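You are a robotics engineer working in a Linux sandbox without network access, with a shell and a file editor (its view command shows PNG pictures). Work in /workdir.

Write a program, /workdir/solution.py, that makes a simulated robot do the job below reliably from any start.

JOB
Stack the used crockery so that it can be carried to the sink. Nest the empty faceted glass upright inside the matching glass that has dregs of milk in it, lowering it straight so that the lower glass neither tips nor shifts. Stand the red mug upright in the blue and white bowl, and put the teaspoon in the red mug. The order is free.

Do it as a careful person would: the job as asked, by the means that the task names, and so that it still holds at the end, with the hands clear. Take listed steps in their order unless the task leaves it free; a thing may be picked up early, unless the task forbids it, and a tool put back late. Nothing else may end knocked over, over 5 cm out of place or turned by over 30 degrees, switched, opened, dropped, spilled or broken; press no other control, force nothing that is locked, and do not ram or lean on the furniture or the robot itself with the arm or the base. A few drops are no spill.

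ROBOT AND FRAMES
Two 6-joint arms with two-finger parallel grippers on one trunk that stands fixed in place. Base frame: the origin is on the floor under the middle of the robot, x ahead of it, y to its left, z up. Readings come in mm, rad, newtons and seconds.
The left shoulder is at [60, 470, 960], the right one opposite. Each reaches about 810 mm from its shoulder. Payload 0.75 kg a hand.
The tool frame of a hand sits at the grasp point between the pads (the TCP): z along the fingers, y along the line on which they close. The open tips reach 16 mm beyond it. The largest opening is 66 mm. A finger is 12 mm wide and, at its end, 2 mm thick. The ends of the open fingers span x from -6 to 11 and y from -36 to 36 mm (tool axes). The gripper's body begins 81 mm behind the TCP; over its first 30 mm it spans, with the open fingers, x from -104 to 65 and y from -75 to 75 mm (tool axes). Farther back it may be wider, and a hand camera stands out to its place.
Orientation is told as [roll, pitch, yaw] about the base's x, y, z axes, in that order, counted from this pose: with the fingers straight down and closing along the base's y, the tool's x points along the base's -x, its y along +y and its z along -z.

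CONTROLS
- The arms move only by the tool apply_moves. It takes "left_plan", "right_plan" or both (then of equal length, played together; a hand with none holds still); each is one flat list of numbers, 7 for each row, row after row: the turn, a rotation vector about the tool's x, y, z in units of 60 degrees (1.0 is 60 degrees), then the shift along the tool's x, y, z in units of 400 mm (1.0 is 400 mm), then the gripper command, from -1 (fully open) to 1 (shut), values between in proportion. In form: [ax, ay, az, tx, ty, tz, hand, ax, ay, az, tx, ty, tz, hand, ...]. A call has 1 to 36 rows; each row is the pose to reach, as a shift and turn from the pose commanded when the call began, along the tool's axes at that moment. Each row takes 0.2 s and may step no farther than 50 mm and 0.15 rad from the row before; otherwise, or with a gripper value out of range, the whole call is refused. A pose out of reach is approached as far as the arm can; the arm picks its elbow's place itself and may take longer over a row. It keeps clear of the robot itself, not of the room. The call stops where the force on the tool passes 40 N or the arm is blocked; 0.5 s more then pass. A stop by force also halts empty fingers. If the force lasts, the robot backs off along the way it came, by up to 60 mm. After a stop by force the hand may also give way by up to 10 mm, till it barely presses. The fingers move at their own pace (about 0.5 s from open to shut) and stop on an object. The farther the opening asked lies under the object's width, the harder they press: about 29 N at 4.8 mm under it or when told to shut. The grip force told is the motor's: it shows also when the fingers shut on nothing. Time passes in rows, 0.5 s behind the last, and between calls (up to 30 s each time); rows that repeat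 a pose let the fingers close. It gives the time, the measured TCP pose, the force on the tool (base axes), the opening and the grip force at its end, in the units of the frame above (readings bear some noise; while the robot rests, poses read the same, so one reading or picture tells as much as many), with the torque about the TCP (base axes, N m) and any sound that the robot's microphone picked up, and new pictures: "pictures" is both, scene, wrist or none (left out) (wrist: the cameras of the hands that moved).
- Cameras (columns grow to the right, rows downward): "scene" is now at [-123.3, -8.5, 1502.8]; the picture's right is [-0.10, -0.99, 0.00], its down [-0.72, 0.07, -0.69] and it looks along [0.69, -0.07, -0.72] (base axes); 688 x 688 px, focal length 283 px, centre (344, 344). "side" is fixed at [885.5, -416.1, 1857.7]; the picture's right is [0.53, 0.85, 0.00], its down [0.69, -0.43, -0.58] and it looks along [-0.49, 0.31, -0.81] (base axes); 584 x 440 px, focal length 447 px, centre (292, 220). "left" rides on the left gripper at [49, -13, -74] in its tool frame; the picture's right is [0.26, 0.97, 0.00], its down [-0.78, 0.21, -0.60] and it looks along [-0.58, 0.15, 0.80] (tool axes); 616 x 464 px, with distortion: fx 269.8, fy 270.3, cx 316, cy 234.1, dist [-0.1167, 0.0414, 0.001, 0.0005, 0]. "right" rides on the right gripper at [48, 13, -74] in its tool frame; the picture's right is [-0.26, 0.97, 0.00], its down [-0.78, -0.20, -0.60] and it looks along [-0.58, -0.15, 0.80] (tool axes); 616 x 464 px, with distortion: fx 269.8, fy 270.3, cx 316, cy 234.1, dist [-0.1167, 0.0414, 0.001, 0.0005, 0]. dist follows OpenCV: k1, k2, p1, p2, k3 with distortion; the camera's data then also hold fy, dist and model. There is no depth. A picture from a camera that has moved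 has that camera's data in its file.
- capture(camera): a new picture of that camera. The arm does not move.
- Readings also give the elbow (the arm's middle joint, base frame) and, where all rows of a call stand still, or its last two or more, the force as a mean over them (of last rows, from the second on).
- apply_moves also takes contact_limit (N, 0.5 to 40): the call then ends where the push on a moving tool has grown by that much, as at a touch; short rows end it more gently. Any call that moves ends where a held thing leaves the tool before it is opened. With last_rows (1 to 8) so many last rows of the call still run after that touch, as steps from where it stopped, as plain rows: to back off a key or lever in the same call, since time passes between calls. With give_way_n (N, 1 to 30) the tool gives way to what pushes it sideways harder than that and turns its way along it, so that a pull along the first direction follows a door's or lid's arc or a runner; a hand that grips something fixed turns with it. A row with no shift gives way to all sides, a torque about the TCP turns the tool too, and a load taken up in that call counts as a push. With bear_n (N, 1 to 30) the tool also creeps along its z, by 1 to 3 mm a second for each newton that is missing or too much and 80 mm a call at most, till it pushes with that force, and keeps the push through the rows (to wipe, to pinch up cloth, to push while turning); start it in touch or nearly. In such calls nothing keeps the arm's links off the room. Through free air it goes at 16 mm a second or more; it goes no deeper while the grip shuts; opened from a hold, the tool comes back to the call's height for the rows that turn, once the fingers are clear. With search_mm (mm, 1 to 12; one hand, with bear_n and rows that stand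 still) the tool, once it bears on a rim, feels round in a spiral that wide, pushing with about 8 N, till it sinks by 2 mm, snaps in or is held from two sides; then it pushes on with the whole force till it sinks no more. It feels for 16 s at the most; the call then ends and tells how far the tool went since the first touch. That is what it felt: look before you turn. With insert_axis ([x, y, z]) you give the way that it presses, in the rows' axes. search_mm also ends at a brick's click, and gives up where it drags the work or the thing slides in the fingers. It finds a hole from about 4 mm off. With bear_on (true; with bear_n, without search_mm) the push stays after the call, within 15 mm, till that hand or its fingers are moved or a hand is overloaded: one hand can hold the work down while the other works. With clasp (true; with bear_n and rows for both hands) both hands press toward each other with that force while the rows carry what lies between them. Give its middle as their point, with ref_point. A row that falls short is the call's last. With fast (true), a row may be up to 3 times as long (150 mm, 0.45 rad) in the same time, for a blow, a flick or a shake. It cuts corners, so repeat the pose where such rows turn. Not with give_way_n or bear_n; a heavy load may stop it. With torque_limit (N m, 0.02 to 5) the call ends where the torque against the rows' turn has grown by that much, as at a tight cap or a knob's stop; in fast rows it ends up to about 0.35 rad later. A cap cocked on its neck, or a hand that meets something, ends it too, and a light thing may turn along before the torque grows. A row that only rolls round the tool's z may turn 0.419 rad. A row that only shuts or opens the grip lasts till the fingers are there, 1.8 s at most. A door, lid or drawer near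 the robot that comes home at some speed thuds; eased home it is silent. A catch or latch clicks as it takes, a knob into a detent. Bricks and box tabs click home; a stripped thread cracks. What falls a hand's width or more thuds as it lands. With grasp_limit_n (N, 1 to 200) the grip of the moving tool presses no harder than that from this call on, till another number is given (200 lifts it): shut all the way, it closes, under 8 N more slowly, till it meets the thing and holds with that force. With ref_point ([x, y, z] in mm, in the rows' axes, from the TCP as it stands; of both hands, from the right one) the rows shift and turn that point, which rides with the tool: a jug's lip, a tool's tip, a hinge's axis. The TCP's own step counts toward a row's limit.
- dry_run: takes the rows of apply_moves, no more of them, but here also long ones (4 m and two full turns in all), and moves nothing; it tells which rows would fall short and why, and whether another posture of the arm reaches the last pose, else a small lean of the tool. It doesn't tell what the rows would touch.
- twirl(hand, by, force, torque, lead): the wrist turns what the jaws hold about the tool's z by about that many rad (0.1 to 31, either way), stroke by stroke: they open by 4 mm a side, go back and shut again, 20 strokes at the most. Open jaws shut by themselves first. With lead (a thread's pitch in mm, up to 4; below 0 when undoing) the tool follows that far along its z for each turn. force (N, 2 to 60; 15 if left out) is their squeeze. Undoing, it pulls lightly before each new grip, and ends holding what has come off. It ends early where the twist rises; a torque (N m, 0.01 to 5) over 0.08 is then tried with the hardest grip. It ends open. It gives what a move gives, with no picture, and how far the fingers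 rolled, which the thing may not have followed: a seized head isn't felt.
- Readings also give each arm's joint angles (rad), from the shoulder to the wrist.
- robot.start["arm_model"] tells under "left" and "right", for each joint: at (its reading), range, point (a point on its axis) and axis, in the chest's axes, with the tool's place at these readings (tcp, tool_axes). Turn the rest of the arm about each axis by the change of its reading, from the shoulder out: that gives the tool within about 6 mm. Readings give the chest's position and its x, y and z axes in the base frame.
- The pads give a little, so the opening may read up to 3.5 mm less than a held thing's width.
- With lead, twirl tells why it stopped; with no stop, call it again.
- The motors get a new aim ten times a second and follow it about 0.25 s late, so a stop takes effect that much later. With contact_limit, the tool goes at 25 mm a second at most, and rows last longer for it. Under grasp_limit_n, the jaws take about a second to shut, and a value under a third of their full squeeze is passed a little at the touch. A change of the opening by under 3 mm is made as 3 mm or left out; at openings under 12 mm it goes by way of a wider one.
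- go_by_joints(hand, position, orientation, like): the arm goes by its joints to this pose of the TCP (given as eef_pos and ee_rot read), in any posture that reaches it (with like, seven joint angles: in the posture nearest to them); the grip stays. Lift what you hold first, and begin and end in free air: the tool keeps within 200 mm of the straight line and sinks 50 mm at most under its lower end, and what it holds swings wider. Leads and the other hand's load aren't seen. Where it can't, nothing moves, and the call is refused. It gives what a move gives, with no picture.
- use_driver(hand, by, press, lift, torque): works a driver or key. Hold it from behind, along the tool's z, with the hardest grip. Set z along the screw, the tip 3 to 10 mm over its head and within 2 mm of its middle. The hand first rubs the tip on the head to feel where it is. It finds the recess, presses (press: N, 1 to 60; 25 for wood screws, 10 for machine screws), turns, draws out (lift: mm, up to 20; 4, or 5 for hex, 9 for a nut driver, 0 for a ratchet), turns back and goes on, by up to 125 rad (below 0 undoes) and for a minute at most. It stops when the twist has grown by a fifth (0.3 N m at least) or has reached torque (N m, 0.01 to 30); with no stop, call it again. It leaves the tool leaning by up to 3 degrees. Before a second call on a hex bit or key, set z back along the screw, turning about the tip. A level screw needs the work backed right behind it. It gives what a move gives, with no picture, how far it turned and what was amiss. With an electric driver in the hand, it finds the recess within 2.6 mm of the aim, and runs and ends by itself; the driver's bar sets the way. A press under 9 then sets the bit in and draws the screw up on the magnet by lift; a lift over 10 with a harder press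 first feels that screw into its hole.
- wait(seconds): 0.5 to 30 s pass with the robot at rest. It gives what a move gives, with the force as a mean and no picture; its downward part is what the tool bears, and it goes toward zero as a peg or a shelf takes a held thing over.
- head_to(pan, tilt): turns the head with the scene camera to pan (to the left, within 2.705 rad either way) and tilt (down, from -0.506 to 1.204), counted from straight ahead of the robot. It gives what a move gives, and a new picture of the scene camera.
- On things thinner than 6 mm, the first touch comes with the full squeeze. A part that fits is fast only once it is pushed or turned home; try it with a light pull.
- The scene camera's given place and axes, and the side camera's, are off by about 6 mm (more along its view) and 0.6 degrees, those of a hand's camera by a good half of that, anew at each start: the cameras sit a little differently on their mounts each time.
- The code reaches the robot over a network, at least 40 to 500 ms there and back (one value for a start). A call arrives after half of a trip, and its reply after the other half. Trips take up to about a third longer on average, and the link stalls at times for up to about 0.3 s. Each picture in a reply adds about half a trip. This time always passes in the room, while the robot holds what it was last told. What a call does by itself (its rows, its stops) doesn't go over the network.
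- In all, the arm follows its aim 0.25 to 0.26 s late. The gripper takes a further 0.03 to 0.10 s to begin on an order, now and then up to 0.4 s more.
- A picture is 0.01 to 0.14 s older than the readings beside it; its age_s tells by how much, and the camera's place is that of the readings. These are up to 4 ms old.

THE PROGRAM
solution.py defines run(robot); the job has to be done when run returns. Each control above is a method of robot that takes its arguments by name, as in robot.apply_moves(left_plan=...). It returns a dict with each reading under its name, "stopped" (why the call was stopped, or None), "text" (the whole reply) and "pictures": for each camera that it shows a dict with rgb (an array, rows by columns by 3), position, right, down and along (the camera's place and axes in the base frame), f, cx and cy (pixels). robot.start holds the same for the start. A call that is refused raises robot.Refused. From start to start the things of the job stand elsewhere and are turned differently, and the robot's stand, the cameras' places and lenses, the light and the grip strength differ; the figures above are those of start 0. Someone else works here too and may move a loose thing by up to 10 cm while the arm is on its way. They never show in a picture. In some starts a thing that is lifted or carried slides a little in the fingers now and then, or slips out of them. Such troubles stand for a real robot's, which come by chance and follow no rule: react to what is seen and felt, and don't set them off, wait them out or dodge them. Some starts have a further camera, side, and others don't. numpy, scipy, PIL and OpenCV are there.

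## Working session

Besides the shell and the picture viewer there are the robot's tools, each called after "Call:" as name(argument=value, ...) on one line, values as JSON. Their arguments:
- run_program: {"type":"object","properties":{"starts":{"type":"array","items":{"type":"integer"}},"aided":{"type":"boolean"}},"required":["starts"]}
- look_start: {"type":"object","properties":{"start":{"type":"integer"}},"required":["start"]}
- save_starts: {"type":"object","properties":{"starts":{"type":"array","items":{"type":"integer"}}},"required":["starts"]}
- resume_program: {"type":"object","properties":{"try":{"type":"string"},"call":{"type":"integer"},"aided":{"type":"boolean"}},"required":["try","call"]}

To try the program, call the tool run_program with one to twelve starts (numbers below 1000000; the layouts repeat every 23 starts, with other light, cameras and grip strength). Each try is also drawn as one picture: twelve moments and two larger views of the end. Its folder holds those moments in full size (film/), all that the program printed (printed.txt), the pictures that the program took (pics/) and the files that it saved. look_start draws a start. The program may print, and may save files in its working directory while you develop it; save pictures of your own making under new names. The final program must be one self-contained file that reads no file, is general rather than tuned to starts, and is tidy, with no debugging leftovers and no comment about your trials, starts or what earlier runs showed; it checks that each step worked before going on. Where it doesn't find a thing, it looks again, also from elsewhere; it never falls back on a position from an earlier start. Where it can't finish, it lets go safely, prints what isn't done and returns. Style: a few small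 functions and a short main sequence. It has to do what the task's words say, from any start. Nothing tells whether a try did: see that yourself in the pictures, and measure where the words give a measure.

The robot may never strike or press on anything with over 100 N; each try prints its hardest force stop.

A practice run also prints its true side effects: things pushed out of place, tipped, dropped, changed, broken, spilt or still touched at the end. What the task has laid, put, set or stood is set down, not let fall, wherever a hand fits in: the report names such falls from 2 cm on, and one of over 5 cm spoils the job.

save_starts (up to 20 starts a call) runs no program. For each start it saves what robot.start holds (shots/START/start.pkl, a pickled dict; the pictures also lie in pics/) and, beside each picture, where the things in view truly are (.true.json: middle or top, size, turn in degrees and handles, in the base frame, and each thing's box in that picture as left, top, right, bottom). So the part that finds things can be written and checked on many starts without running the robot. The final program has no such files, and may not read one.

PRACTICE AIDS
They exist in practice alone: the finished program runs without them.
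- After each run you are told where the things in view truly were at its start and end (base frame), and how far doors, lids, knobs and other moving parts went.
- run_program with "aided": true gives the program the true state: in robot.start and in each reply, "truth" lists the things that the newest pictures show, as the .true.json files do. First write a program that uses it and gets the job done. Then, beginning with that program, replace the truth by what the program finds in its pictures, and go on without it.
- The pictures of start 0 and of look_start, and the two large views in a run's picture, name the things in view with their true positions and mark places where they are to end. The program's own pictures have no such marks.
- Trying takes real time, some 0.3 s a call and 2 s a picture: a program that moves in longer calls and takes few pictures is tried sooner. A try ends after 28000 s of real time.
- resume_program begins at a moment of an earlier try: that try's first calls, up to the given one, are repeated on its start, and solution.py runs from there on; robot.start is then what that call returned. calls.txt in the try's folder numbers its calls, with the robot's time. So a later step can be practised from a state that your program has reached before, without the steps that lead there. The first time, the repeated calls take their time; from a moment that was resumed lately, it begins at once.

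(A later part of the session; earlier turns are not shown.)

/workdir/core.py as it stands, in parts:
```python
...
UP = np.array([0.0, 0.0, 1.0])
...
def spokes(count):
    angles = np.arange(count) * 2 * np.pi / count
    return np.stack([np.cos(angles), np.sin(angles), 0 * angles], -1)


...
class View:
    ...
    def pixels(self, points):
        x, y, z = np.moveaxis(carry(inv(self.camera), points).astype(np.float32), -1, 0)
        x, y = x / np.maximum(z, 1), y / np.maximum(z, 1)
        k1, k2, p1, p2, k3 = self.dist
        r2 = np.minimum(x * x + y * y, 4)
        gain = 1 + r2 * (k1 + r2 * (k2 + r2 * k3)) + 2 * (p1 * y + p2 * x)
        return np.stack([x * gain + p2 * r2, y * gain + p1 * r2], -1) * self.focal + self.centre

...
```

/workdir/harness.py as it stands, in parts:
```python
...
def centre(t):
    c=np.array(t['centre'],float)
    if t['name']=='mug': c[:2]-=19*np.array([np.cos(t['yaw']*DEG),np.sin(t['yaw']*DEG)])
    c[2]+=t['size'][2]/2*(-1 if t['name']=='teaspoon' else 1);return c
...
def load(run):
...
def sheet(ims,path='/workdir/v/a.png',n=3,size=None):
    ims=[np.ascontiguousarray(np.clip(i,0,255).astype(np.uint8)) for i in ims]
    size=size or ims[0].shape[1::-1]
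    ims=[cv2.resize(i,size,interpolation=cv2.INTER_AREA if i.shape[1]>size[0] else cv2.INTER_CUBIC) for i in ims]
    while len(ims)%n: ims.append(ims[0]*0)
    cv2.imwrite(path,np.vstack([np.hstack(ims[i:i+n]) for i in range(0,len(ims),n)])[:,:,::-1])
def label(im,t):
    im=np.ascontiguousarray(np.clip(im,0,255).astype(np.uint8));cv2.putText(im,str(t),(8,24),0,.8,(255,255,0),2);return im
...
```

```bash
cd /workdir && cat src/e_hand.py src/f_plan.py
```

```text
# ---------------------------------------------------------------- hands

WIDE_OPEN, AJAR = 66.0, 28.0
CLEAR_OF_ALL = COUNTER + 160
SAG = np.array([0.0, 0.014, -0.002, 0.0, 0.003, 0.0])
SLACK = np.array([0.002, 0.015, 0.006, 0.0025, 0.0035, 0.003])


class Hand:
    """One arm. Its moves take true poses and allow for the slack that friction gives the joints."""

    def __init__(self, robot, side, edge):
        self.robot, self.side, self.reply = robot, side, robot.start
        self.aim, self.opening, self.sag = self.read, WIDE_OPEN, SAG
        self.load = self.hold = None
        self.open_pictures = [robot.start["pictures"][side]]
        self.told_mount = inv(self.read) @ View(self.open_pictures[0]).camera
        self.survey = Survey(side, self.told_mount, edge)

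    @property
    def read(self):
        T = pose(self.reply[self.side + "_eef_pos"])
        T[:3, :3] = Rotation.from_euler("xyz", self.reply[self.side + "_ee_rot"]).as_matrix()
        return T @ FINGERS_DOWN

    @property
    def joints(self):
        return inverse(self.side, self.read)

    @property
    def tool(self):
        return self.survey.tool(self.joints)

    @property
    def gap(self):
        return self.reply[self.side + "_finger_gap"]

    def room(self, T):
        """How far the tightest joint stays from the end of its working range at this pose."""
        joints = self.survey.joints(T)
        return min((joints - JOINT_LOW).min(), (JOINT_HIGH - joints).min())

    def within_reach(self, T):
        """The pose, drawn level toward the shoulder as far as the arm's length asks for."""
        wrist = carry(T, -UP * WRIST_TO_TCP) - shoulder(self.side)
        excess = max(0, 1 - np.sqrt(max(594 ** 2 - wrist[2] ** 2, 0)) / norm(wrist[:2]))
        return pose(-excess * wrist * (1, 1, 0)) @ T

    def send(self, aims, **options):
        """Command these poses in turn; tells whether the arm got through them without a stop."""
        path = [self.aim]
        for aim in aims:
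            start, change = path[-1], difference(aim, path[-1])
            count = int(max(norm(change[:3]) / 45, norm(change[3:]) / 0.145)) + 1
            path += [nudged(start, change * (i + 1) / count) for i in range(count)]
        for first in range(1, len(path), 36):
            rows = inv(self.aim) @ np.array(path[first:first + 36])
            plan = [np.r_[turn_of(row) / (60 * DEG), row[:3, 3] / 400, 1 - 2 * self.opening / WIDE_OPEN]
                    for row in rows]
            self.reply = self.robot.apply_moves(**{self.side + "_plan": np.ravel(plan).tolist()}, **options)
            self.aim = self.read if self.reply["stopped"] else self.aim @ rows[-1]
            if self.load and not self.load.gaps[0] < self.gap < self.load.gaps[1]:
                raise Trouble(f"the {self.load.name} is not between the fingers")
            if self.reply["stopped"] and "contact_limit" not in options:
                raise Trouble(f"the {self.side} arm {self.reply['stopped']}")
            if self.reply["stopped"]:
                return False
        return True

    def follow(self, path, **options):
        """Go through these joint readings, aiming each joint ahead by as much as it will trail."""
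        start = last = self.joints
        lag, aims = last - inverse(self.side, self.aim), []
        for joints in path:
            weight = np.array([0, 0.015 * joints[1], 0, 0, 0, 0])
            lag = np.clip(lag - 20 * (joints - last), self.sag - SLACK, self.sag + SLACK + 2 * weight)
            aims += [forward(self.side, q - lag) for q in ([joints] if aims else [last, joints])]
            last = joints
        through = self.send(aims + aims[-1:], **options)
        if through and "contact_limit" not in options:
            self.sag = self.sag + 0.7 * (abs(last - start) > 0.002) * np.clip(self.joints - last, -0.02, 0.02)
        return through

    def lifted(self, T, floor):
        """The pose, raised till the fingertips and the load are no lower than this floor."""
        return self.within_reach(raised(T, max(0, floor - self.lowest(T))))

    def lowest(self, T):
        points = carry(self.hold, self.load.outline()) if self.load else [(0, 0, 16)]
        return carry(T, points)[:, 2].min()

    def swing(self, target):
        """Move with all joints turning evenly, and never lower than at the lower end."""
        target = self.within_reach(target)
        start, end = self.joints, self.survey.joints(target)
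        floor = min(self.lowest(self.tool), self.lowest(target))
        count = int(max(abs(end - start).sum() / 0.14, norm((target - self.tool)[:3, 3]) / 25)) + 1
        self.follow([self.survey.joints(self.lifted(self.survey.tool(joints), floor))
                     for joints in np.linspace(start, end, count + 1)[1:]])

    def slide(self, target, step=12.0, **options):
        """Move in a straight line, by so many mm a row."""
        start = self.tool
        change = difference(target, start)
        count = int(max(norm(change[:3]) / step, norm(change[3:]) / 0.05)) + 1
        return self.follow([self.survey.joints(nudged(start, change * (i + 1) / count)) for i in range(count)],
                           **options)

    def settle(self, target):
        """Slide to a pose in free air, and correct what is left over."""
        for _ in range(3):
            self.slide(target)
            if norm(difference(target, self.tool) * (1, 1, 0.5, 80, 80, 40)) < 1.3:
                break

    def grip(self, opening):
        self.opening = opening
        self.send([self.aim] * 3)

    def let_go(self):
        self.load, self.sag = None, SAG
        self.grip(AJAR)

    def look(self):
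        """Take a picture: empty, the hand learns from it where it is, else how it holds its load."""
        picture = self.robot.capture(camera=self.side)["pictures"][self.side]
        if self.opening == WIDE_OPEN and len(self.open_pictures) < 4:
            self.open_pictures.append(picture)
            self.survey.mount = calibrate_mount(self.open_pictures, self.told_mount)
        view = hand_view(picture, self.tool, self.survey.mount, self.gap)
        if self.load is None:
            self.survey.add(view, self.joints)
        else:
            held = self.load.measure_held(view, self.tool @ self.hold)
            if held is None:
                raise Trouble(f"the {self.load.name} does not show in the hand")
            self.hold = inv(self.tool) @ held
        return view

    def lookout(self, point, distance, spin=0.0):
        """The steepest pose within easy reach from which the fingers point at this point."""
        outward = pose(point) @ turn_z(heading(point - shoulder(self.side)))
        poses = [outward @ FINGERS_DOWN @ turn_y(-tilt * DEG) @ turn_z(spin) @ pose(-UP * distance)
                 for tilt in range(0, 56, 5)]
        return self.lifted(max(poses, key=lambda T: min(self.room(T), 0.15)), CLEAR_OF_ALL)

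    def park(self):
        home = pose(shoulder(self.side) + (230, 0, 210)) @ FINGERS_DOWN
        if norm(difference(home, self.tool) * (1, 1, 1, 200, 200, 200)) > 50:
            self.swing(home)

    def calibrate(self):
        """Look at the counter from several poses till the pictures fit together."""
        for ahead, aside, distance, spin in ((90, 90, 230, 0), (120, 110, 190, 0.3), (130, 90, 190, -0.6),
                                             (150, 150, 200, 0), (160, 200, 180, 0.5), (120, 180, 220, 0)):
            y = shoulder(self.side)[1]
            self.swing(self.lookout(np.array([self.survey.edge + ahead, y - np.sign(y) * aside, COUNTER]),
                                    distance, spin))
            self.look()
            if len(self.survey.matches) > 1:
                return
        raise Trouble(f"the {self.side} camera cannot make out the counter")


# ---------------------------------------------------------------- planning

HAND_BALLS = np.array([(3.5, side * y, z, radius) for side in (1, -1) for y, z, radius in
                       ((20, -10, 10), (25, -30, 17), (29, -50, 24), (55, -85, 28))]
                      + [(0, 0, -85, 28), (49, 0, -80, 22), (-50, 0, -110, 35), (-85, 0, -112, 33),
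                         (0, 0, -150, 45), (0, 0, -200, 45)])


def clearance(points, radii, things):
    """The least gap between these balls and the things, each taken as an upright cylinder."""
    gaps = [100.0]
    for thing in things:
        outline = carry(thing.pose, thing.outline())
        middle, radius = cv2.minEnclosingCircle(outline[:, :2].astype(np.float32))
        aside, above = norm(points[:, :2] - middle, axis=1) - radius, points[:, 2] - outline[:, 2].max()
        gaps.append((np.hypot(np.maximum(aside, 0), np.maximum(above, 0)) - radii).min())
    return min(gaps)


def pose_cost(hand, T, others):
    """How awkward it is for the hand to come down to this pose; infinite if it cannot."""
    room = min(hand.room(T), hand.room(raised(T, 28)), hand.room(hand.within_reach(raised(T, 110))) + 0.1)
    if room < 0:
        return np.inf
    balls, radii = carry(T, HAND_BALLS[:, :3]), HAND_BALLS[:, 3]
    gap = min(clearance(balls, radii, others), (balls[:, 2] - radii).min() - COUNTER + 8)
    return np.inf if gap < 3 else 4 * max(0.3 - room, 0) + max(20 - gap, 0) / 10


def best_goal(hand, hold, goals, others):
    """The cheapest of these poses to bring a load to that is held so, as (cost, goal)."""
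    costs = [pose_cost(hand, goal @ inv(hold), others) for goal in goals]
    travels = [abs(hand.survey.joints(goal @ inv(hold)) - hand.joints).max() for goal in goals]
    best = np.argmin(np.add(costs, 0.2 * np.array(travels)))
    return costs[best], goals[best]


def best_grasp(hands, thing, goals, others):
    """The hand and grasp that take a thing to one of these goals most easily, or None."""
    options = [(cost + pose_cost(hand, thing.pose @ grasp, others), hand, grasp)
               for hand in hands for cost, grasp in thing.grasps()]
    best, choice = np.inf, None
    for cost, hand, grasp in sorted(options, key=lambda option: option[0]):
        if cost >= best:
            break
        cost += best_goal(hand, inv(grasp), goals, others)[0]
        if cost < best:
            best, choice = cost, (hand, grasp)
    return choice
```

```bash
cd /workdir && cat src/g_job.py dev_solution.py harness.py lv.py
```

```text
# ---------------------------------------------------------------- the job

class Kitchen:
    """The hands, and what is known of the counter and the things on it."""

    def __init__(self, robot, things):
        self.robot, self.things = robot, things
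        self.edge = find_edge(View(robot.head_to(pan=0.0, tilt=0.8)["pictures"]["scene"]))
        self.hands = [Hand(robot, side, self.edge) for side in ("left", "right")]

    def others(self, thing):
        return [other for other in self.things if other is not thing and other.pose is not None]

    def hand_near(self, point, liked=None):
        """The hand to look at a point with; the other one gets out of its way."""
        hand = min(self.hands, key=lambda h: norm(point - shoulder(h.side)) - 200 * (h is liked))
        self.make_way_for(hand)
        return hand

    def make_way_for(self, hand):
        for other in self.hands:
            if other is not hand:
                other.park()

    def overview(self, thing):
        """Poses at which the head camera may show a thing, the likeliest first."""
        view = View(self.robot.capture(camera="scene")["pictures"]["scene"])
        for other in self.others(thing) if isinstance(thing, Spoon) else ():
            view.hide(carry(other.pose, other.outline() * 1.2))
        return thing.candidates(view, np.array([self.edge + 160, 0, COUNTER + thing.height]), (150, 600))[:3]

    def guesses(self, thing):
        """Points round which to look for a thing: its last place, then ever less likely ones."""
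        if thing.pose is not None:
            yield thing.pose[:3, 3]
        self.make_way_for(next((hand for hand in self.hands if hand.load), None))
        yield from (T[:3, 3] for T in self.overview(thing))
        for y, ahead in itertools.product(range(-500, 501, 200), (70, 210)):
            yield np.array([self.edge + ahead, y, COUNTER + thing.height])

    def free_places(self, thing):
        """Poses in which a thing could stand on the counter, well clear of the others."""
        places = [pose((self.edge + ahead, y, COUNTER + thing.height)) @ turn_z(yaw * DEG) for ahead, y, yaw
                  in itertools.product((60, 100, 140, 180), range(-400, 401, 50), range(0, 360, 30))]
        outlines = [carry(T, thing.outline()) for T in places]
        return [T for T, outline in zip(places, outlines)
                if outline[:, 0].min() > self.edge + 25 and clearance(outline, 0, self.others(thing)) > 45]


def locate(kitchen, thing, liked):
    """Find a thing with an empty hand's camera and measure it from close by; gives that hand."""
    for guess in kitchen.guesses(thing):
        hand = kitchen.hand_near(guess, liked)
        hand.swing(hand.lookout(guess, 200))
        wide = hand.look()
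        for near in thing.candidates(wide, guess, 130)[:3]:
            if (near := thing.measure(wide, near)) is None:
                continue
            hand.swing(hand.lookout(near[:3, 3], 130, 1.2 if hand.side == "right" else -1.2))
            close = hand.look()
            if (found := thing.measure(close, near)) is not None:
                thing.pose = thing.turned([wide, close], found)
                return hand
    raise Trouble(f"the {thing.name} is nowhere to be seen")


def plan(kitchen, thing, target):
    """The hand and grasp for a thing, and the stopovers to choose from if it needs one."""
    others = kitchen.others(thing)
    if choice := best_grasp(kitchen.hands, thing, target.pose @ thing.seats(), others):
        return *choice, None
    base = min((shoulder(hand.side) for hand in kitchen.hands), key=lambda at: norm(at - target.pose[:3, 3]))
    places = sorted(kitchen.free_places(thing), key=lambda T: max(norm(carry(T, thing.wrist) - base), 380)
                    + 0.2 * norm((T - thing.pose)[:3, 3]))
    for first in range(0, len(places), 36):
        if choice := best_grasp(kitchen.hands, thing, places[first:first + 36], others):
            return *choice, places[first:first + 36]
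    raise Trouble(f"no hand can take the {thing.name} where it stands")


def pick_up(kitchen, hand, thing, grasp):
    """Come down on a thing while watching it, take it, and lift it over its neighbours."""
    for move, height in ((hand.swing, 95), (hand.slide, 50)):
        move(hand.within_reach(raised(thing.pose @ grasp, height)))
        if (found := thing.measure(hand.look(), thing.pose)) is None:
            raise Trouble(f"the {thing.name} is no longer where it was")
        thing.pose = found
    hand.grip(AJAR)
    hand.settle(raised(thing.pose @ grasp, 24))
    hand.slide(thing.pose @ grasp, 5)
    hand.grip(0)
    hand.load, hand.hold = thing, inv(hand.tool) @ thing.pose
    hand.slide(raised(hand.tool, 25), 4)
    hand.look()
    hand.slide(hand.lifted(hand.tool, headroom(kitchen, thing)))


def headroom(kitchen, thing):
    """A height at which a thing clears all others that stand near it."""
    tops = [other.pose[2, 3] for other in kitchen.others(thing) if norm((other.pose - thing.pose)[:2, 3]) < 450]
    return max(tops, default=COUNTER + 30) + 20


def sight(kitchen, hand, target):
    """Find the target again, looking past the load in the hand."""
    load, view = hand.load, hand.look()
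    view.hide(carry(hand.tool @ hand.hold, load.outline()))
    for guess in itertools.islice(kitchen.guesses(target), 4):
        there = pose(guess - target.pose[:3, 3]) @ target.pose
        goal = best_goal(hand, hand.hold, there @ load.seats(), kitchen.others(load))[1]
        over = hand.lifted(goal @ inv(hand.hold), guess[2] + 30)
        peeks = [hand.within_reach(pose(shift) @ over) for far in (60, 110) for shift in spokes(12) * far]
        shown = [np.isfinite(view.sample(carry(view.camera @ inv(T @ hand.survey.mount) @ there, target.outline())))
                 .mean() - (hand.room(T) < 0) for T in peeks]
        hand.swing(peeks[np.argmax(shown)])
        view = hand.look()
        view.hide(carry(hand.tool @ hand.hold, load.outline()))
        for near in itertools.chain([there], target.candidates(view, guess, 130)[:3]):
            if (found := target.measure(view, near)) is not None:
                target.pose = found
                return
    raise Trouble(f"the {target.name} is no longer to be seen")


def hover(kitchen, hand, goals, floor):
    """Bring the load over the easiest of these goals, and give that goal."""
    cost, goal = best_goal(hand, hand.hold, goals, kitchen.others(hand.load))
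    if cost == np.inf:
        raise Trouble(f"the {hand.side} hand cannot reach where the {hand.load.name} is to go")
    hand.swing(hand.lifted(goal @ inv(hand.hold), floor))
    return goal


def set_down(hand, goal):
    """Lower the load straight till it is borne, let go, and draw the hand up."""
    thing = hand.load
    hand.settle(hand.lifted(goal @ inv(hand.hold), hand.lowest(hand.tool) - 8))
    hand.slide(raised(goal @ inv(hand.hold), 30), 6, contact_limit=14)
    hand.look()
    hand.settle(raised(goal @ inv(hand.hold), 12))
    hand.slide(raised(goal @ inv(hand.hold), -6), 1.5, contact_limit=5)
    if (hand.tool @ hand.hold - goal)[2, 3] > 7:
        raise Trouble(f"the {thing.name} does not go down")
    thing.pose = goal
    hand.let_go()
    hand.slide(raised(hand.tool, 25), 5)
    withdraw(hand)


def withdraw(hand):
    hand.slide(hand.lifted(hand.tool, CLEAR_OF_ALL))
    hand.grip(WIDE_OPEN)


def put(kitchen, thing, target):
    """Put a thing into its target, or at least nearer to it; tells whether it is in."""
    seen_by = locate(kitchen, thing, locate(kitchen, target, None))
    hand, grasp, stopovers = plan(kitchen, thing, target)
    if hand is not seen_by:
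        locate(kitchen, thing, hand)
    kitchen.make_way_for(hand)
    pick_up(kitchen, hand, thing, grasp)
    if stopovers:
        set_down(hand, hover(kitchen, hand, stopovers, hand.lowest(hand.tool)))
        return False
    sight(kitchen, hand, target)
    goal = hover(kitchen, hand, target.pose @ thing.seats(), target.pose[2, 3] + 25)
    hand.look()
    set_down(hand, goal)
    hand.swing(hand.lookout(goal[:3, 3], 150))
    return thing.rests_at(hand.look(), goal)


def recover(kitchen):
    """After trouble, set down what is still held and bring the hands clear."""
    for hand in kitchen.hands:
        if hand.load and hand.load.gaps[0] < hand.gap < hand.load.gaps[1]:
            thing = hand.load
            hand.slide(hand.lifted(hand.tool, headroom(kitchen, thing)))
            places = sorted(kitchen.free_places(thing), key=lambda T: norm((T - thing.pose)[:3, 3]))
            set_down(hand, hover(kitchen, hand, places[:60], hand.lowest(hand.tool)))
        if hand.opening < WIDE_OPEN or hand.lowest(hand.tool) < CLEAR_OF_ALL - 10:
            hand.let_go()
            withdraw(hand)


def carry_out(kitchen, thing, target):
    for _ in range(6):
        try:
            if put(kitchen, thing, target):
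                return True
        except Trouble as trouble:
            print(f"Trying again, as {trouble}.")
            recover(kitchen)
    return False


def run(robot):
    glass = Vessel("empty glass", GLASS_RIM, 90, seat=(0, 0, 27))
    milk_glass = Vessel("glass with milk", GLASS_RIM, 90, milk=True)
    mug = Vessel("red mug", MUG_RIM, 95, tint=RED, handle=True, seat=(-4, 0, 41))
    bowl = Vessel("bowl", BOWL_RIM, 68, tint=BLUE)
    spoon = Spoon()
    kitchen = Kitchen(robot, [bowl, mug, milk_glass, glass, spoon])
    kitchen.make_way_for(None)
    for thing in kitchen.things:
        thing.pose = next(iter(kitchen.overview(thing)), None)
    for hand in kitchen.hands:
        hand.calibrate()
    for thing, target in ((glass, milk_glass), (mug, bowl), (spoon, mug)):
        if not carry_out(kitchen, thing, target):
            print(f"Not done: the {thing.name} is not in the {target.name}.")
    kitchen.make_way_for(None)
import sys; sys.path.insert(0,'/workdir')
import harness, core
run = harness.wrap(core.run)
import pickle,sys,numpy as np,traceback,time,cv2
np.set_printoptions(suppress=True,precision=1,linewidth=220)
import core
DEG=core.DEG
class Wrap:
    def __init__(s,robot):
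        s._r=robot;s.start=robot.start;s.Refused=robot.Refused;s.last=robot.start;s.n=0;s.tr={};s.pic=None;s.t=0;s.note(robot.start)
    def note(s,r):
        s.t=r.get('time',s.t)
        for n in set(t['name'] for t in r.get('truth',[])): s.tr[n]=sorted([t for t in r['truth'] if t['name']==n and 'centre' in t],key=lambda t:-t['centre'][1])
        s.now=[t for t in r.get('truth',[]) if t['name'] in NAMES.values()]
    def __getattr__(s,n):
        f=getattr(s._r,n)
        def g(**k):
            r=f(**k);s.n+=1;s.last=r;s.note(r)
            if r.get('pictures'): s.pic=list(r['pictures'].values())[0]
            if r.get('stopped'): print('   STOP',s.n,r['stopped'][:200])
            for l in r['text'].split('\n'):
                if 'sound' in l or 'heard' in l: print('   SOUND',s.n,l)
            return r
        return g
NAMES={'empty glass':'faceted glass','glass with milk':'faceted glass','red mug':'mug','bowl':'cereal bowl','teaspoon':'teaspoon'}
def centre(t):
    c=np.array(t['centre'],float)
    if t['name']=='mug': c[:2]-=19*np.array([np.cos(t['yaw']*DEG),np.sin(t['yaw']*DEG)])
    c[2]+=t['size'][2]/2*(-1 if t['name']=='teaspoon' else 1);return c
def desc(T): return 'None' if T is None else f'{T[:3,3]} yaw {core.heading(T[:,0])/DEG:.0f} tilt {np.arccos(min(1,T[2,2]))/DEG:.1f}'
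def wrap(fn):
    def run(robot):
        w=Wrap(robot);views=[];calls=[];t0=time.time()
        def tru(thing,T):
            ts=[t for t in w.now if t['name']==NAMES[thing.name]]
            if not ts or T is None: return ''
            t=min(ts,key=lambda t:core.norm(centre(t)-T[:3,3]));return f'| err {T[:3,3]-centre(t)} true yaw {t["yaw"]} tilt {t["tilt"]}'
        def patch(o,n,after=None,before=None):
            f=getattr(o,n)
            def g(*a,**k):
                if before: before(*a,**k)
                r=f(*a,**k)
                if after: after(r,*a,**k)
                return r
            setattr(o,n,g)
        def hv(v,pic,tool,mount,gap):
            v.k=len(views);views.append(dict(pic={**pic,'rgb':cv2.imencode('.png',pic['rgb'])[1]},tool=tool,mount=mount,gap=gap,truth=w.now,call=w.n))
        patch(core,'hand_view',hv)
        last={}
        patch(core.Ring,'fit',lambda r,*a:last.update(a=r[1]))
        patch(core,'match_spoon',lambda r,*a:last.update(a=r[0][1]))
        for cls in(core.Vessel,core.Spoon):
            for n in('measure','measure_held'):
                def after(r,th,v,near,n=n):
                    calls.append((n,th.name,v.k,near,r))
                    if n=='measure' or th.name!='teaspoon': print(f' v{v.k} c{w.n} {n[-4:]} {th.name}: a={last.get("a",0):.2f}',desc(r),'' if r is None else f'd {(r-near)[:3,3]}',tru(th,r if r is not None else near))
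                patch(cls,n,after)
            patch(cls,'turned',lambda r,th,*a:print('  located',th.name,desc(r),tru(th,r)))
            patch(cls,'rests_at',lambda r,th,*a:print('  rests',th.name,r,[(t['name'],t['centre'],t['tilt']) for t in w.now]))
        def slid(r,h,T,*a,**k):
            if 'contact_limit' in k or (a and a[0]<6): print(f'   slide c{w.n}',a,k,r,'off',core.difference(h.tool,T)*(1,1,1,57,57,57),'F',h.reply[h.side+'_contact_force'],'gap',h.gap)
        patch(core.Hand,'slide',slid)
        patch(core.Hand,'settle',lambda r,h,T:print(f'   settle c{w.n} off',core.difference(h.tool,T)*(1,1,1,57,57,57)))
        patch(core.Hand,'calibrate',lambda r,h:print('calib',h.side,len(h.survey.views),h.survey.errors[:6]/DEG,(h.survey.mount-h.told_mount)[:3,3]))
        patch(core.Hand,'let_go',before=lambda h:print('  let go',h.load and desc(h.tool@h.hold)))
        patch(core,'plan',lambda r,k,th,t:print(f'PLAN t{w.t:.0f}',th.name,r[0].side,'tilt',round(np.arcsin(r[1][2,0])/DEG),r[0].survey.joints(th.pose@r[1]),'relay' if r[2] else '',r[0].survey.errors[:6]/DEG,r[0].survey.errors[6:9],len(r[0].survey.matches)))
        patch(core.Kitchen,'overview',lambda r,k,th:print('overview',th.name,[T[:2,3].round() for T in r]))
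        try: fn(w)
        finally:
            print('END t',w.t,'calls',w.n,'real',round(time.time()-t0))
            pickle.dump(dict(views=views,calls=calls),open('log.pkl','wb'))
    return run
def load(run):
    import glob
    D=pickle.load(open(glob.glob(f'/workdir/runs/{run}*/log.pkl')[0],'rb'))
    class L:
        calls=D['calls'];raw=D['views']
        def __len__(s): return len(D['views'])
        def __getitem__(s,k):
            d=D['views'][k];pic={**d['pic'],'rgb':cv2.imdecode(d['pic']['rgb'],1)}
            v=core.hand_view(pic,d['tool'],d['mount'],d['gap']);v.rgb=pic['rgb'];v.tool=d['tool'];v.truth=d['truth'];v.gap=d['gap'];v.k=k;return v
    return L()
def sheet(ims,path='/workdir/v/a.png',n=3,size=None):
    ims=[np.ascontiguousarray(np.clip(i,0,255).astype(np.uint8)) for i in ims]
    size=size or ims[0].shape[1::-1]
    ims=[cv2.resize(i,size,interpolation=cv2.INTER_AREA if i.shape[1]>size[0] else cv2.INTER_CUBIC) for i in ims]
    while len(ims)%n: ims.append(ims[0]*0)
    cv2.imwrite(path,np.vstack([np.hstack(ims[i:i+n]) for i in range(0,len(ims),n)])[:,:,::-1])
def label(im,t):
    im=np.ascontiguousarray(np.clip(im,0,255).astype(np.uint8));cv2.putText(im,str(t),(8,24),0,.8,(255,255,0),2);return im
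def ortho(v,P): return np.nan_to_num(np.exp(v.sample(P,np.eye(3)))-10)
import sys
from harness import *
from core import *
V=load(sys.argv[1]);idx=[int(a) for a in sys.argv[2:]] or range(len(V))
R={'empty glass':41.2,'glass with milk':41.2,'red mug':37.3,'bowl':73}
ims=[]
for k in idx:
    v=V[k];im=np.clip(v.rgb*1.3,0,255).astype(np.uint8)
    for n,name,j,near,r in V.calls:
        if j==k:
            P=spokes(30)*R[name] if name in R else np.concatenate([p[0] for p in spoon_shape()])[::4]
            for u in v.pixels(carry(near if r is None else r,P)): cv2.circle(im,tuple(np.clip(u,-99,999).astype(int)),2,(255,0,255) if r is None else (0,255,0),-1)
    ims.append(label(im,k))
n=len(idx)
sheet(ims,n=3 if n<10 else 4 if n<17 else 6,size=(616,464) if n<10 else (462,348) if n<17 else (308,232))
```

```bash
cd /workdir && ls runs v | head -60; cat runs/009_start4/printed.txt | cut -c1-260; cat runs/009_start4/calls.txt | head -80 | cut -c1-200
```

```text
runs:
003_start2
004_start2
004_start4
004_start5
005_start2
006_start2
007_start2
008_start2
009_start4

v:
007_start2.pkl
008_start2.pkl
a.png
b.png
c.png
sv_007_start2_left.pkl
sv_007_start2_right.pkl
sv_008_start2_left.pkl
overview bowl [array([404., 347.]), array([406., 347.])]
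overview red mug [array([398.,  16.]), array([ 482., -101.]), array([535., -72.])]
overview glass with milk [array([ 450., -392.])]
overview empty glass [array([ 352., -142.]), array([405.,  17.]), array([465., 535.])]
overview teaspoon [array([295., 125.]), array([589., 264.]), array([584., 126.])]
calib left 3 [ 1.2  0.8 -0.6 -2.7  0.3 -3.1] [-3.   0.8  8. ]
calib right 3 [-0.3  0.2  0.1  0.4  0.1 -1.3] [-0.5  0.5 -0.8]
 v6 c21 sure glass with milk: a=0.88 [ 441.9 -377.9 1006.4] yaw -0 tilt 0.0 d [ 1.7  0.1 -3.6] | err [-1.1  0.1 -3.6] true yaw 24.0 tilt 0
 v7 c23 sure glass with milk: a=0.88 [ 443.1 -381.1  999.1] yaw -0 tilt 0.0 d [ 1.2 -3.1 -7.3] | err [  0.1  -3.1 -10.9] true yaw 24.0 tilt 0
  located glass with milk [ 443.1 -381.1  999.1] yaw -0 tilt 0.0 | err [  0.1  -3.1 -10.9] true yaw 24.0 tilt 0
 v8 c25 sure empty glass: a=0.86 [ 347.9 -133.3 1005.3] yaw -0 tilt 0.0 d [ 1.5  0.8 -4.7] | err [-0.1  1.7 -4.7] true yaw -56.0 tilt 0
 v9 c27 sure empty glass: a=0.82 [ 347.4 -134.  1004.3] yaw -0 tilt 0.0 d [-0.5 -0.7 -1.1] | err [-0.6  1.  -5.7] true yaw -56.0 tilt 0
  located empty glass [ 347.4 -134.  1004.3] yaw -0 tilt 0.0 | err [-0.6  1.  -5.7] true yaw -56.0 tilt 0
PLAN t52 empty glass right tilt 0 [0.9 0.2 1.5 0.  1.4 2.2]  [-0.1  0.3  0.5  0.2 -0.1 -1.2] [-0.  -0.  -4.4] 14
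 v10 c29 sure empty glass: a=0.84 [ 349.  -136.3 1002. ] yaw 0 tilt 0.0 d [ 1.6 -2.3 -2.3] | err [ 1.  -1.3 -8. ] true yaw -56.0 tilt 0
 v11 c31 sure empty glass: a=0.74 [ 348.9 -136.6 1004.3] yaw 0 tilt 0.0 d [-0.2 -0.3  2.3] | err [ 0.9 -1.6 -5.7] true yaw -56.0 tilt 0
   settle c33 off [-0.5 -0.3  1.6  0.3  0.1  0.1]
   slide c34 (5,) {} True off [ 0.6 -1.1 -1.4  0.1 -0.2 -0.3] F [1.8, 2.2, 7.1] gap 28.0
   slide c36 (4,) {} True off [-0.4 -0.7 -4.7 -0.5  0.5  0.1] F [0.1, 0.4, -12.2] gap 5.2
 v12 c37 held empty glass: a=0.95 [ 347.5 -137.9 1024.8] yaw 0 tilt 2.5 d [-0.9 -0.8  0.8] | err [ 0.5  1.1 -2.2] true yaw -59.0 tilt 4
 v13 c39 held empty glass: a=0.85 [ 347.  -138.1 1127. ] yaw 0 tilt 2.3 d [-0.2 -0.2  0.2] | err [ 1.   0.9 -2. ] true yaw -59.0 tilt 5
 v14 c41 held empty glass: a=0.90 [ 540.8 -438.1 1120.7] yaw -45 tilt 1.4 d [ 0.9 -0.5 -0.5] | err [-0.2 -3.1 -3.3] true yaw -104.0 tilt 4
 v14 c41 sure glass with milk: a=0.70 [ 435.7 -377.   999.6] yaw 0 tilt 0.0 d [-7.4  4.   0.5] | err [ -7.3   1.  -10.4] true yaw 24.0 tilt 0
 v15 c43 held empty glass: a=0.77 [ 434.2 -378.  1114. ] yaw -45 tilt 4.7 d [-1.3  0.  -0.8] | err [-2.8 -1.  -2. ] true yaw -104.0 tilt 1
   settle c44 off [-0.6  0.4  0.9 -0.2 -0.2  0. ]
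   STOP 45 stopped in row 3 (right hand): the force on the tool changed by as much as was asked; the commanded pose now lies on the row's line, as far along as the tool got
   slide c45 (6,) {'contact_limit': 14} False off [-0.4  0.7 43.6 -0.2  0.  -0.1] F [5.5, 1.7, 1.2] gap 4.0
 v16 c46 held empty glass: a=0.86 [ 434.8 -376.2 1099.5] yaw -45 tilt 2.9 d [-0.4  0.2 -0.8] | err [ 0.8 -2.2 -3.5] true yaw -104.0 tilt 5
   STOP 47 stopped in row 6 (right hand): the force on the tool passed its limit at 44 N (the readings are from after the stop); the commanded pose is now the measured one
Trying again, as the right arm stopped in row 6 (right hand): the force on the tool passed its limit at 44 N (the readings are from after the stop); the commanded pose is now the measured one.
   settle c50 off [-0.4 -0.1 -0.4 -0.2 -0.  -0.1]
   slide c51 (6,) {'contact_limit': 14} True off [-0.5  0.2  0.4  0.   0.  -0.1] F [13.8, 12.8, 5.2] gap 4.0
 v17 c52 held empty glass: a=0.85 [ 378.4 -199.3 1039.8] yaw -30 tilt 4.8 d [-0.1  0.6 -0.5] | err [ 2.4  2.7 -5.2] true yaw -89.0 tilt 8
   settle c53 off [-0.2 -0.7  1.3 -0.1 -0.  -0.1]
   STOP 54 stopped in row 6 (right hand): the force on the tool changed by as much as was asked; the commanded pose now lies on the row's line, as far along as the tool got
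   slide c54 (1.5,) {'contact_limit': 5} False off [-2.  -1.5 13.5 -0.2  0.2 -0.2] F [-8.9, -7.8, -7.3] gap 4.0
END t 101.6 calls 54 real 129
Traceback (most recent call last):
  File "/workdir/core.py", line 976, in carry_out
    if put(kitchen, thing, target):
       ~~~^^^^^^^^^^^^^^^^^^^^^^^^
  File "/workdir/core.py", line 955, in put
    set_down(hand, goal)
    ~~~~~~~~^^^^^^^^^^^^
  File "/workdir/core.py", line 926, in set_down
    hand.settle(raised(goal @ inv(hand.hold), 12))
    ~~~~~~~~~~~^^^^^^^^^^^^^^^^^^^^^^^^^^^^^^^^^^^
  File "/workdir/harness.py", line 39, in g
    r=f(*a,**k)
  File "/workdir/core.py", line 683, in settle
    self.slide(target)
    ~~~~~~~~~~^^^^^^^^
  File "/workdir/harness.py", line 39, in g
    r=f(*a,**k)
  File "/workdir/core.py", line 677, in slide
    return self.follow([self.survey.joints(nudged(start, change * (i + 1) / count)) for i in range(count)],
           ~~~~~~~~~~~^^^^^^^^^^^^^^^^^^^^^^^^^^^^^^^^^^^^^^^^^^^^^^^^^^^^^^^^^^^^^^^^^^^^^^^^^^^^^^^^^^^^^
  File "/workdir/core.py", line 650, in follow
    through = self.send(aims + aims[-1:], **options)
  File "/workdir/core.py", line 636, in send
    raise Trouble(f"the {self.side} arm {self.reply['stopped']}")
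core.Trouble: the right arm stopped in row 6 (right hand): the force on the tool passed its limit at 44 N (the readings are from after the stop); the commanded pose is now the measured one

During handling of the above exception, another exception occurred:

Traceback (most recent call last):
  File "/workdir/harness.py", line 65, in run
    try: fn(w)
         ~~^^^
  File "/workdir/core.py", line 997, in run
    if not carry_out(kitchen, thing, target):
           ~~~~~~~~~^^^^^^^^^^^^^^^^^^^^^^^^
  File "/workdir/core.py", line 980, in carry_out
    recover(kitchen)
    ~~~~~~~^^^^^^^^^
  File "/workdir/core.py", line 967, in recover
    set_down(hand, hover(kitchen, hand, places[:60], hand.lowest(hand.tool)))
    ~~~~~~~~^^^^^^^^^^^^^^^^^^^^^^^^^^^^^^^^^^^^^^^^^^^^^^^^^^^^^^^^^^^^^^^^^
  File "/workdir/core.py", line 929, in set_down
    raise Trouble(f"the {thing.name} does not go down")
core.Trouble: the empty glass does not go down
1 1.2 s head_to
2 1.6 s capture
3 3.1 s capture
4 4.6 s capture
5 7.5 s capture
6 9.1 s capture
7 13.0 s apply_moves
8 13.3 s capture
9 15.9 s apply_moves
10 16.1 s capture
11 19.3 s apply_moves
12 19.6 s capture
13 22.8 s apply_moves
14 23.0 s capture
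15 25.6 s apply_moves
16 25.8 s capture
17 29.2 s apply_moves
18 29.5 s capture
19 33.9 s apply_moves
20 37.0 s apply_moves
21 37.3 s capture
22 41.6 s apply_moves
23 41.9 s capture
24 46.9 s apply_moves
25 47.2 s capture
26 51.5 s apply_moves
27 51.8 s capture
28 55.8 s apply_moves
29 56.0 s capture
30 58.5 s apply_moves
31 58.8 s capture
32 61.0 s apply_moves
33 62.5 s apply_moves
34 64.9 s apply_moves
35 66.5 s apply_moves
36 69.0 s apply_moves
37 69.3 s capture
38 72.4 s apply_moves
39 72.6 s capture
40 76.8 s apply_moves
41 77.0 s capture
42 81.0 s apply_moves
43 81.3 s capture
44 83.0 s apply_moves
45 84.7 s apply_moves
46 84.9 s capture
47 86.9 s apply_moves
48 88.7 s apply_moves
49 92.0 s apply_moves
50 93.3 s apply_moves
51 97.6 s apply_moves
52 97.9 s capture
53 99.6 s apply_moves
54 101.6 s apply_moves
```

```bash
cd /workdir && cat > t15.py <<'E'
from harness import *
from core import *
V=load('009')
ims=[]
for k in (6,7,9,11,12,14):
    v=V[k];im=np.clip(v.rgb*1.2,0,255).astype(np.uint8)
    im=cv2.resize(im,None,fx=1.5,fy=1.5,interpolation=cv2.INTER_CUBIC)
    for t in v.truth:
        if t['name']=='faceted glass':
            c=centre(t)
            for u in v.pixels(c+spokes(16)*42): cv2.circle(im,tuple(np.clip((u+.5)*1.5,-99,2999).astype(int)),2,(255,0,0),-1)
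            for u in v.pixels(c+spokes(16)*30-UP*90): cv2.circle(im,tuple(np.clip((u+.5)*1.5,-99,2999).astype(int)),2,(0,0,255),-1)
    ims.append(label(im,k))
sheet(ims,n=2)
E
python t15.py
```

```text
(no output)
```

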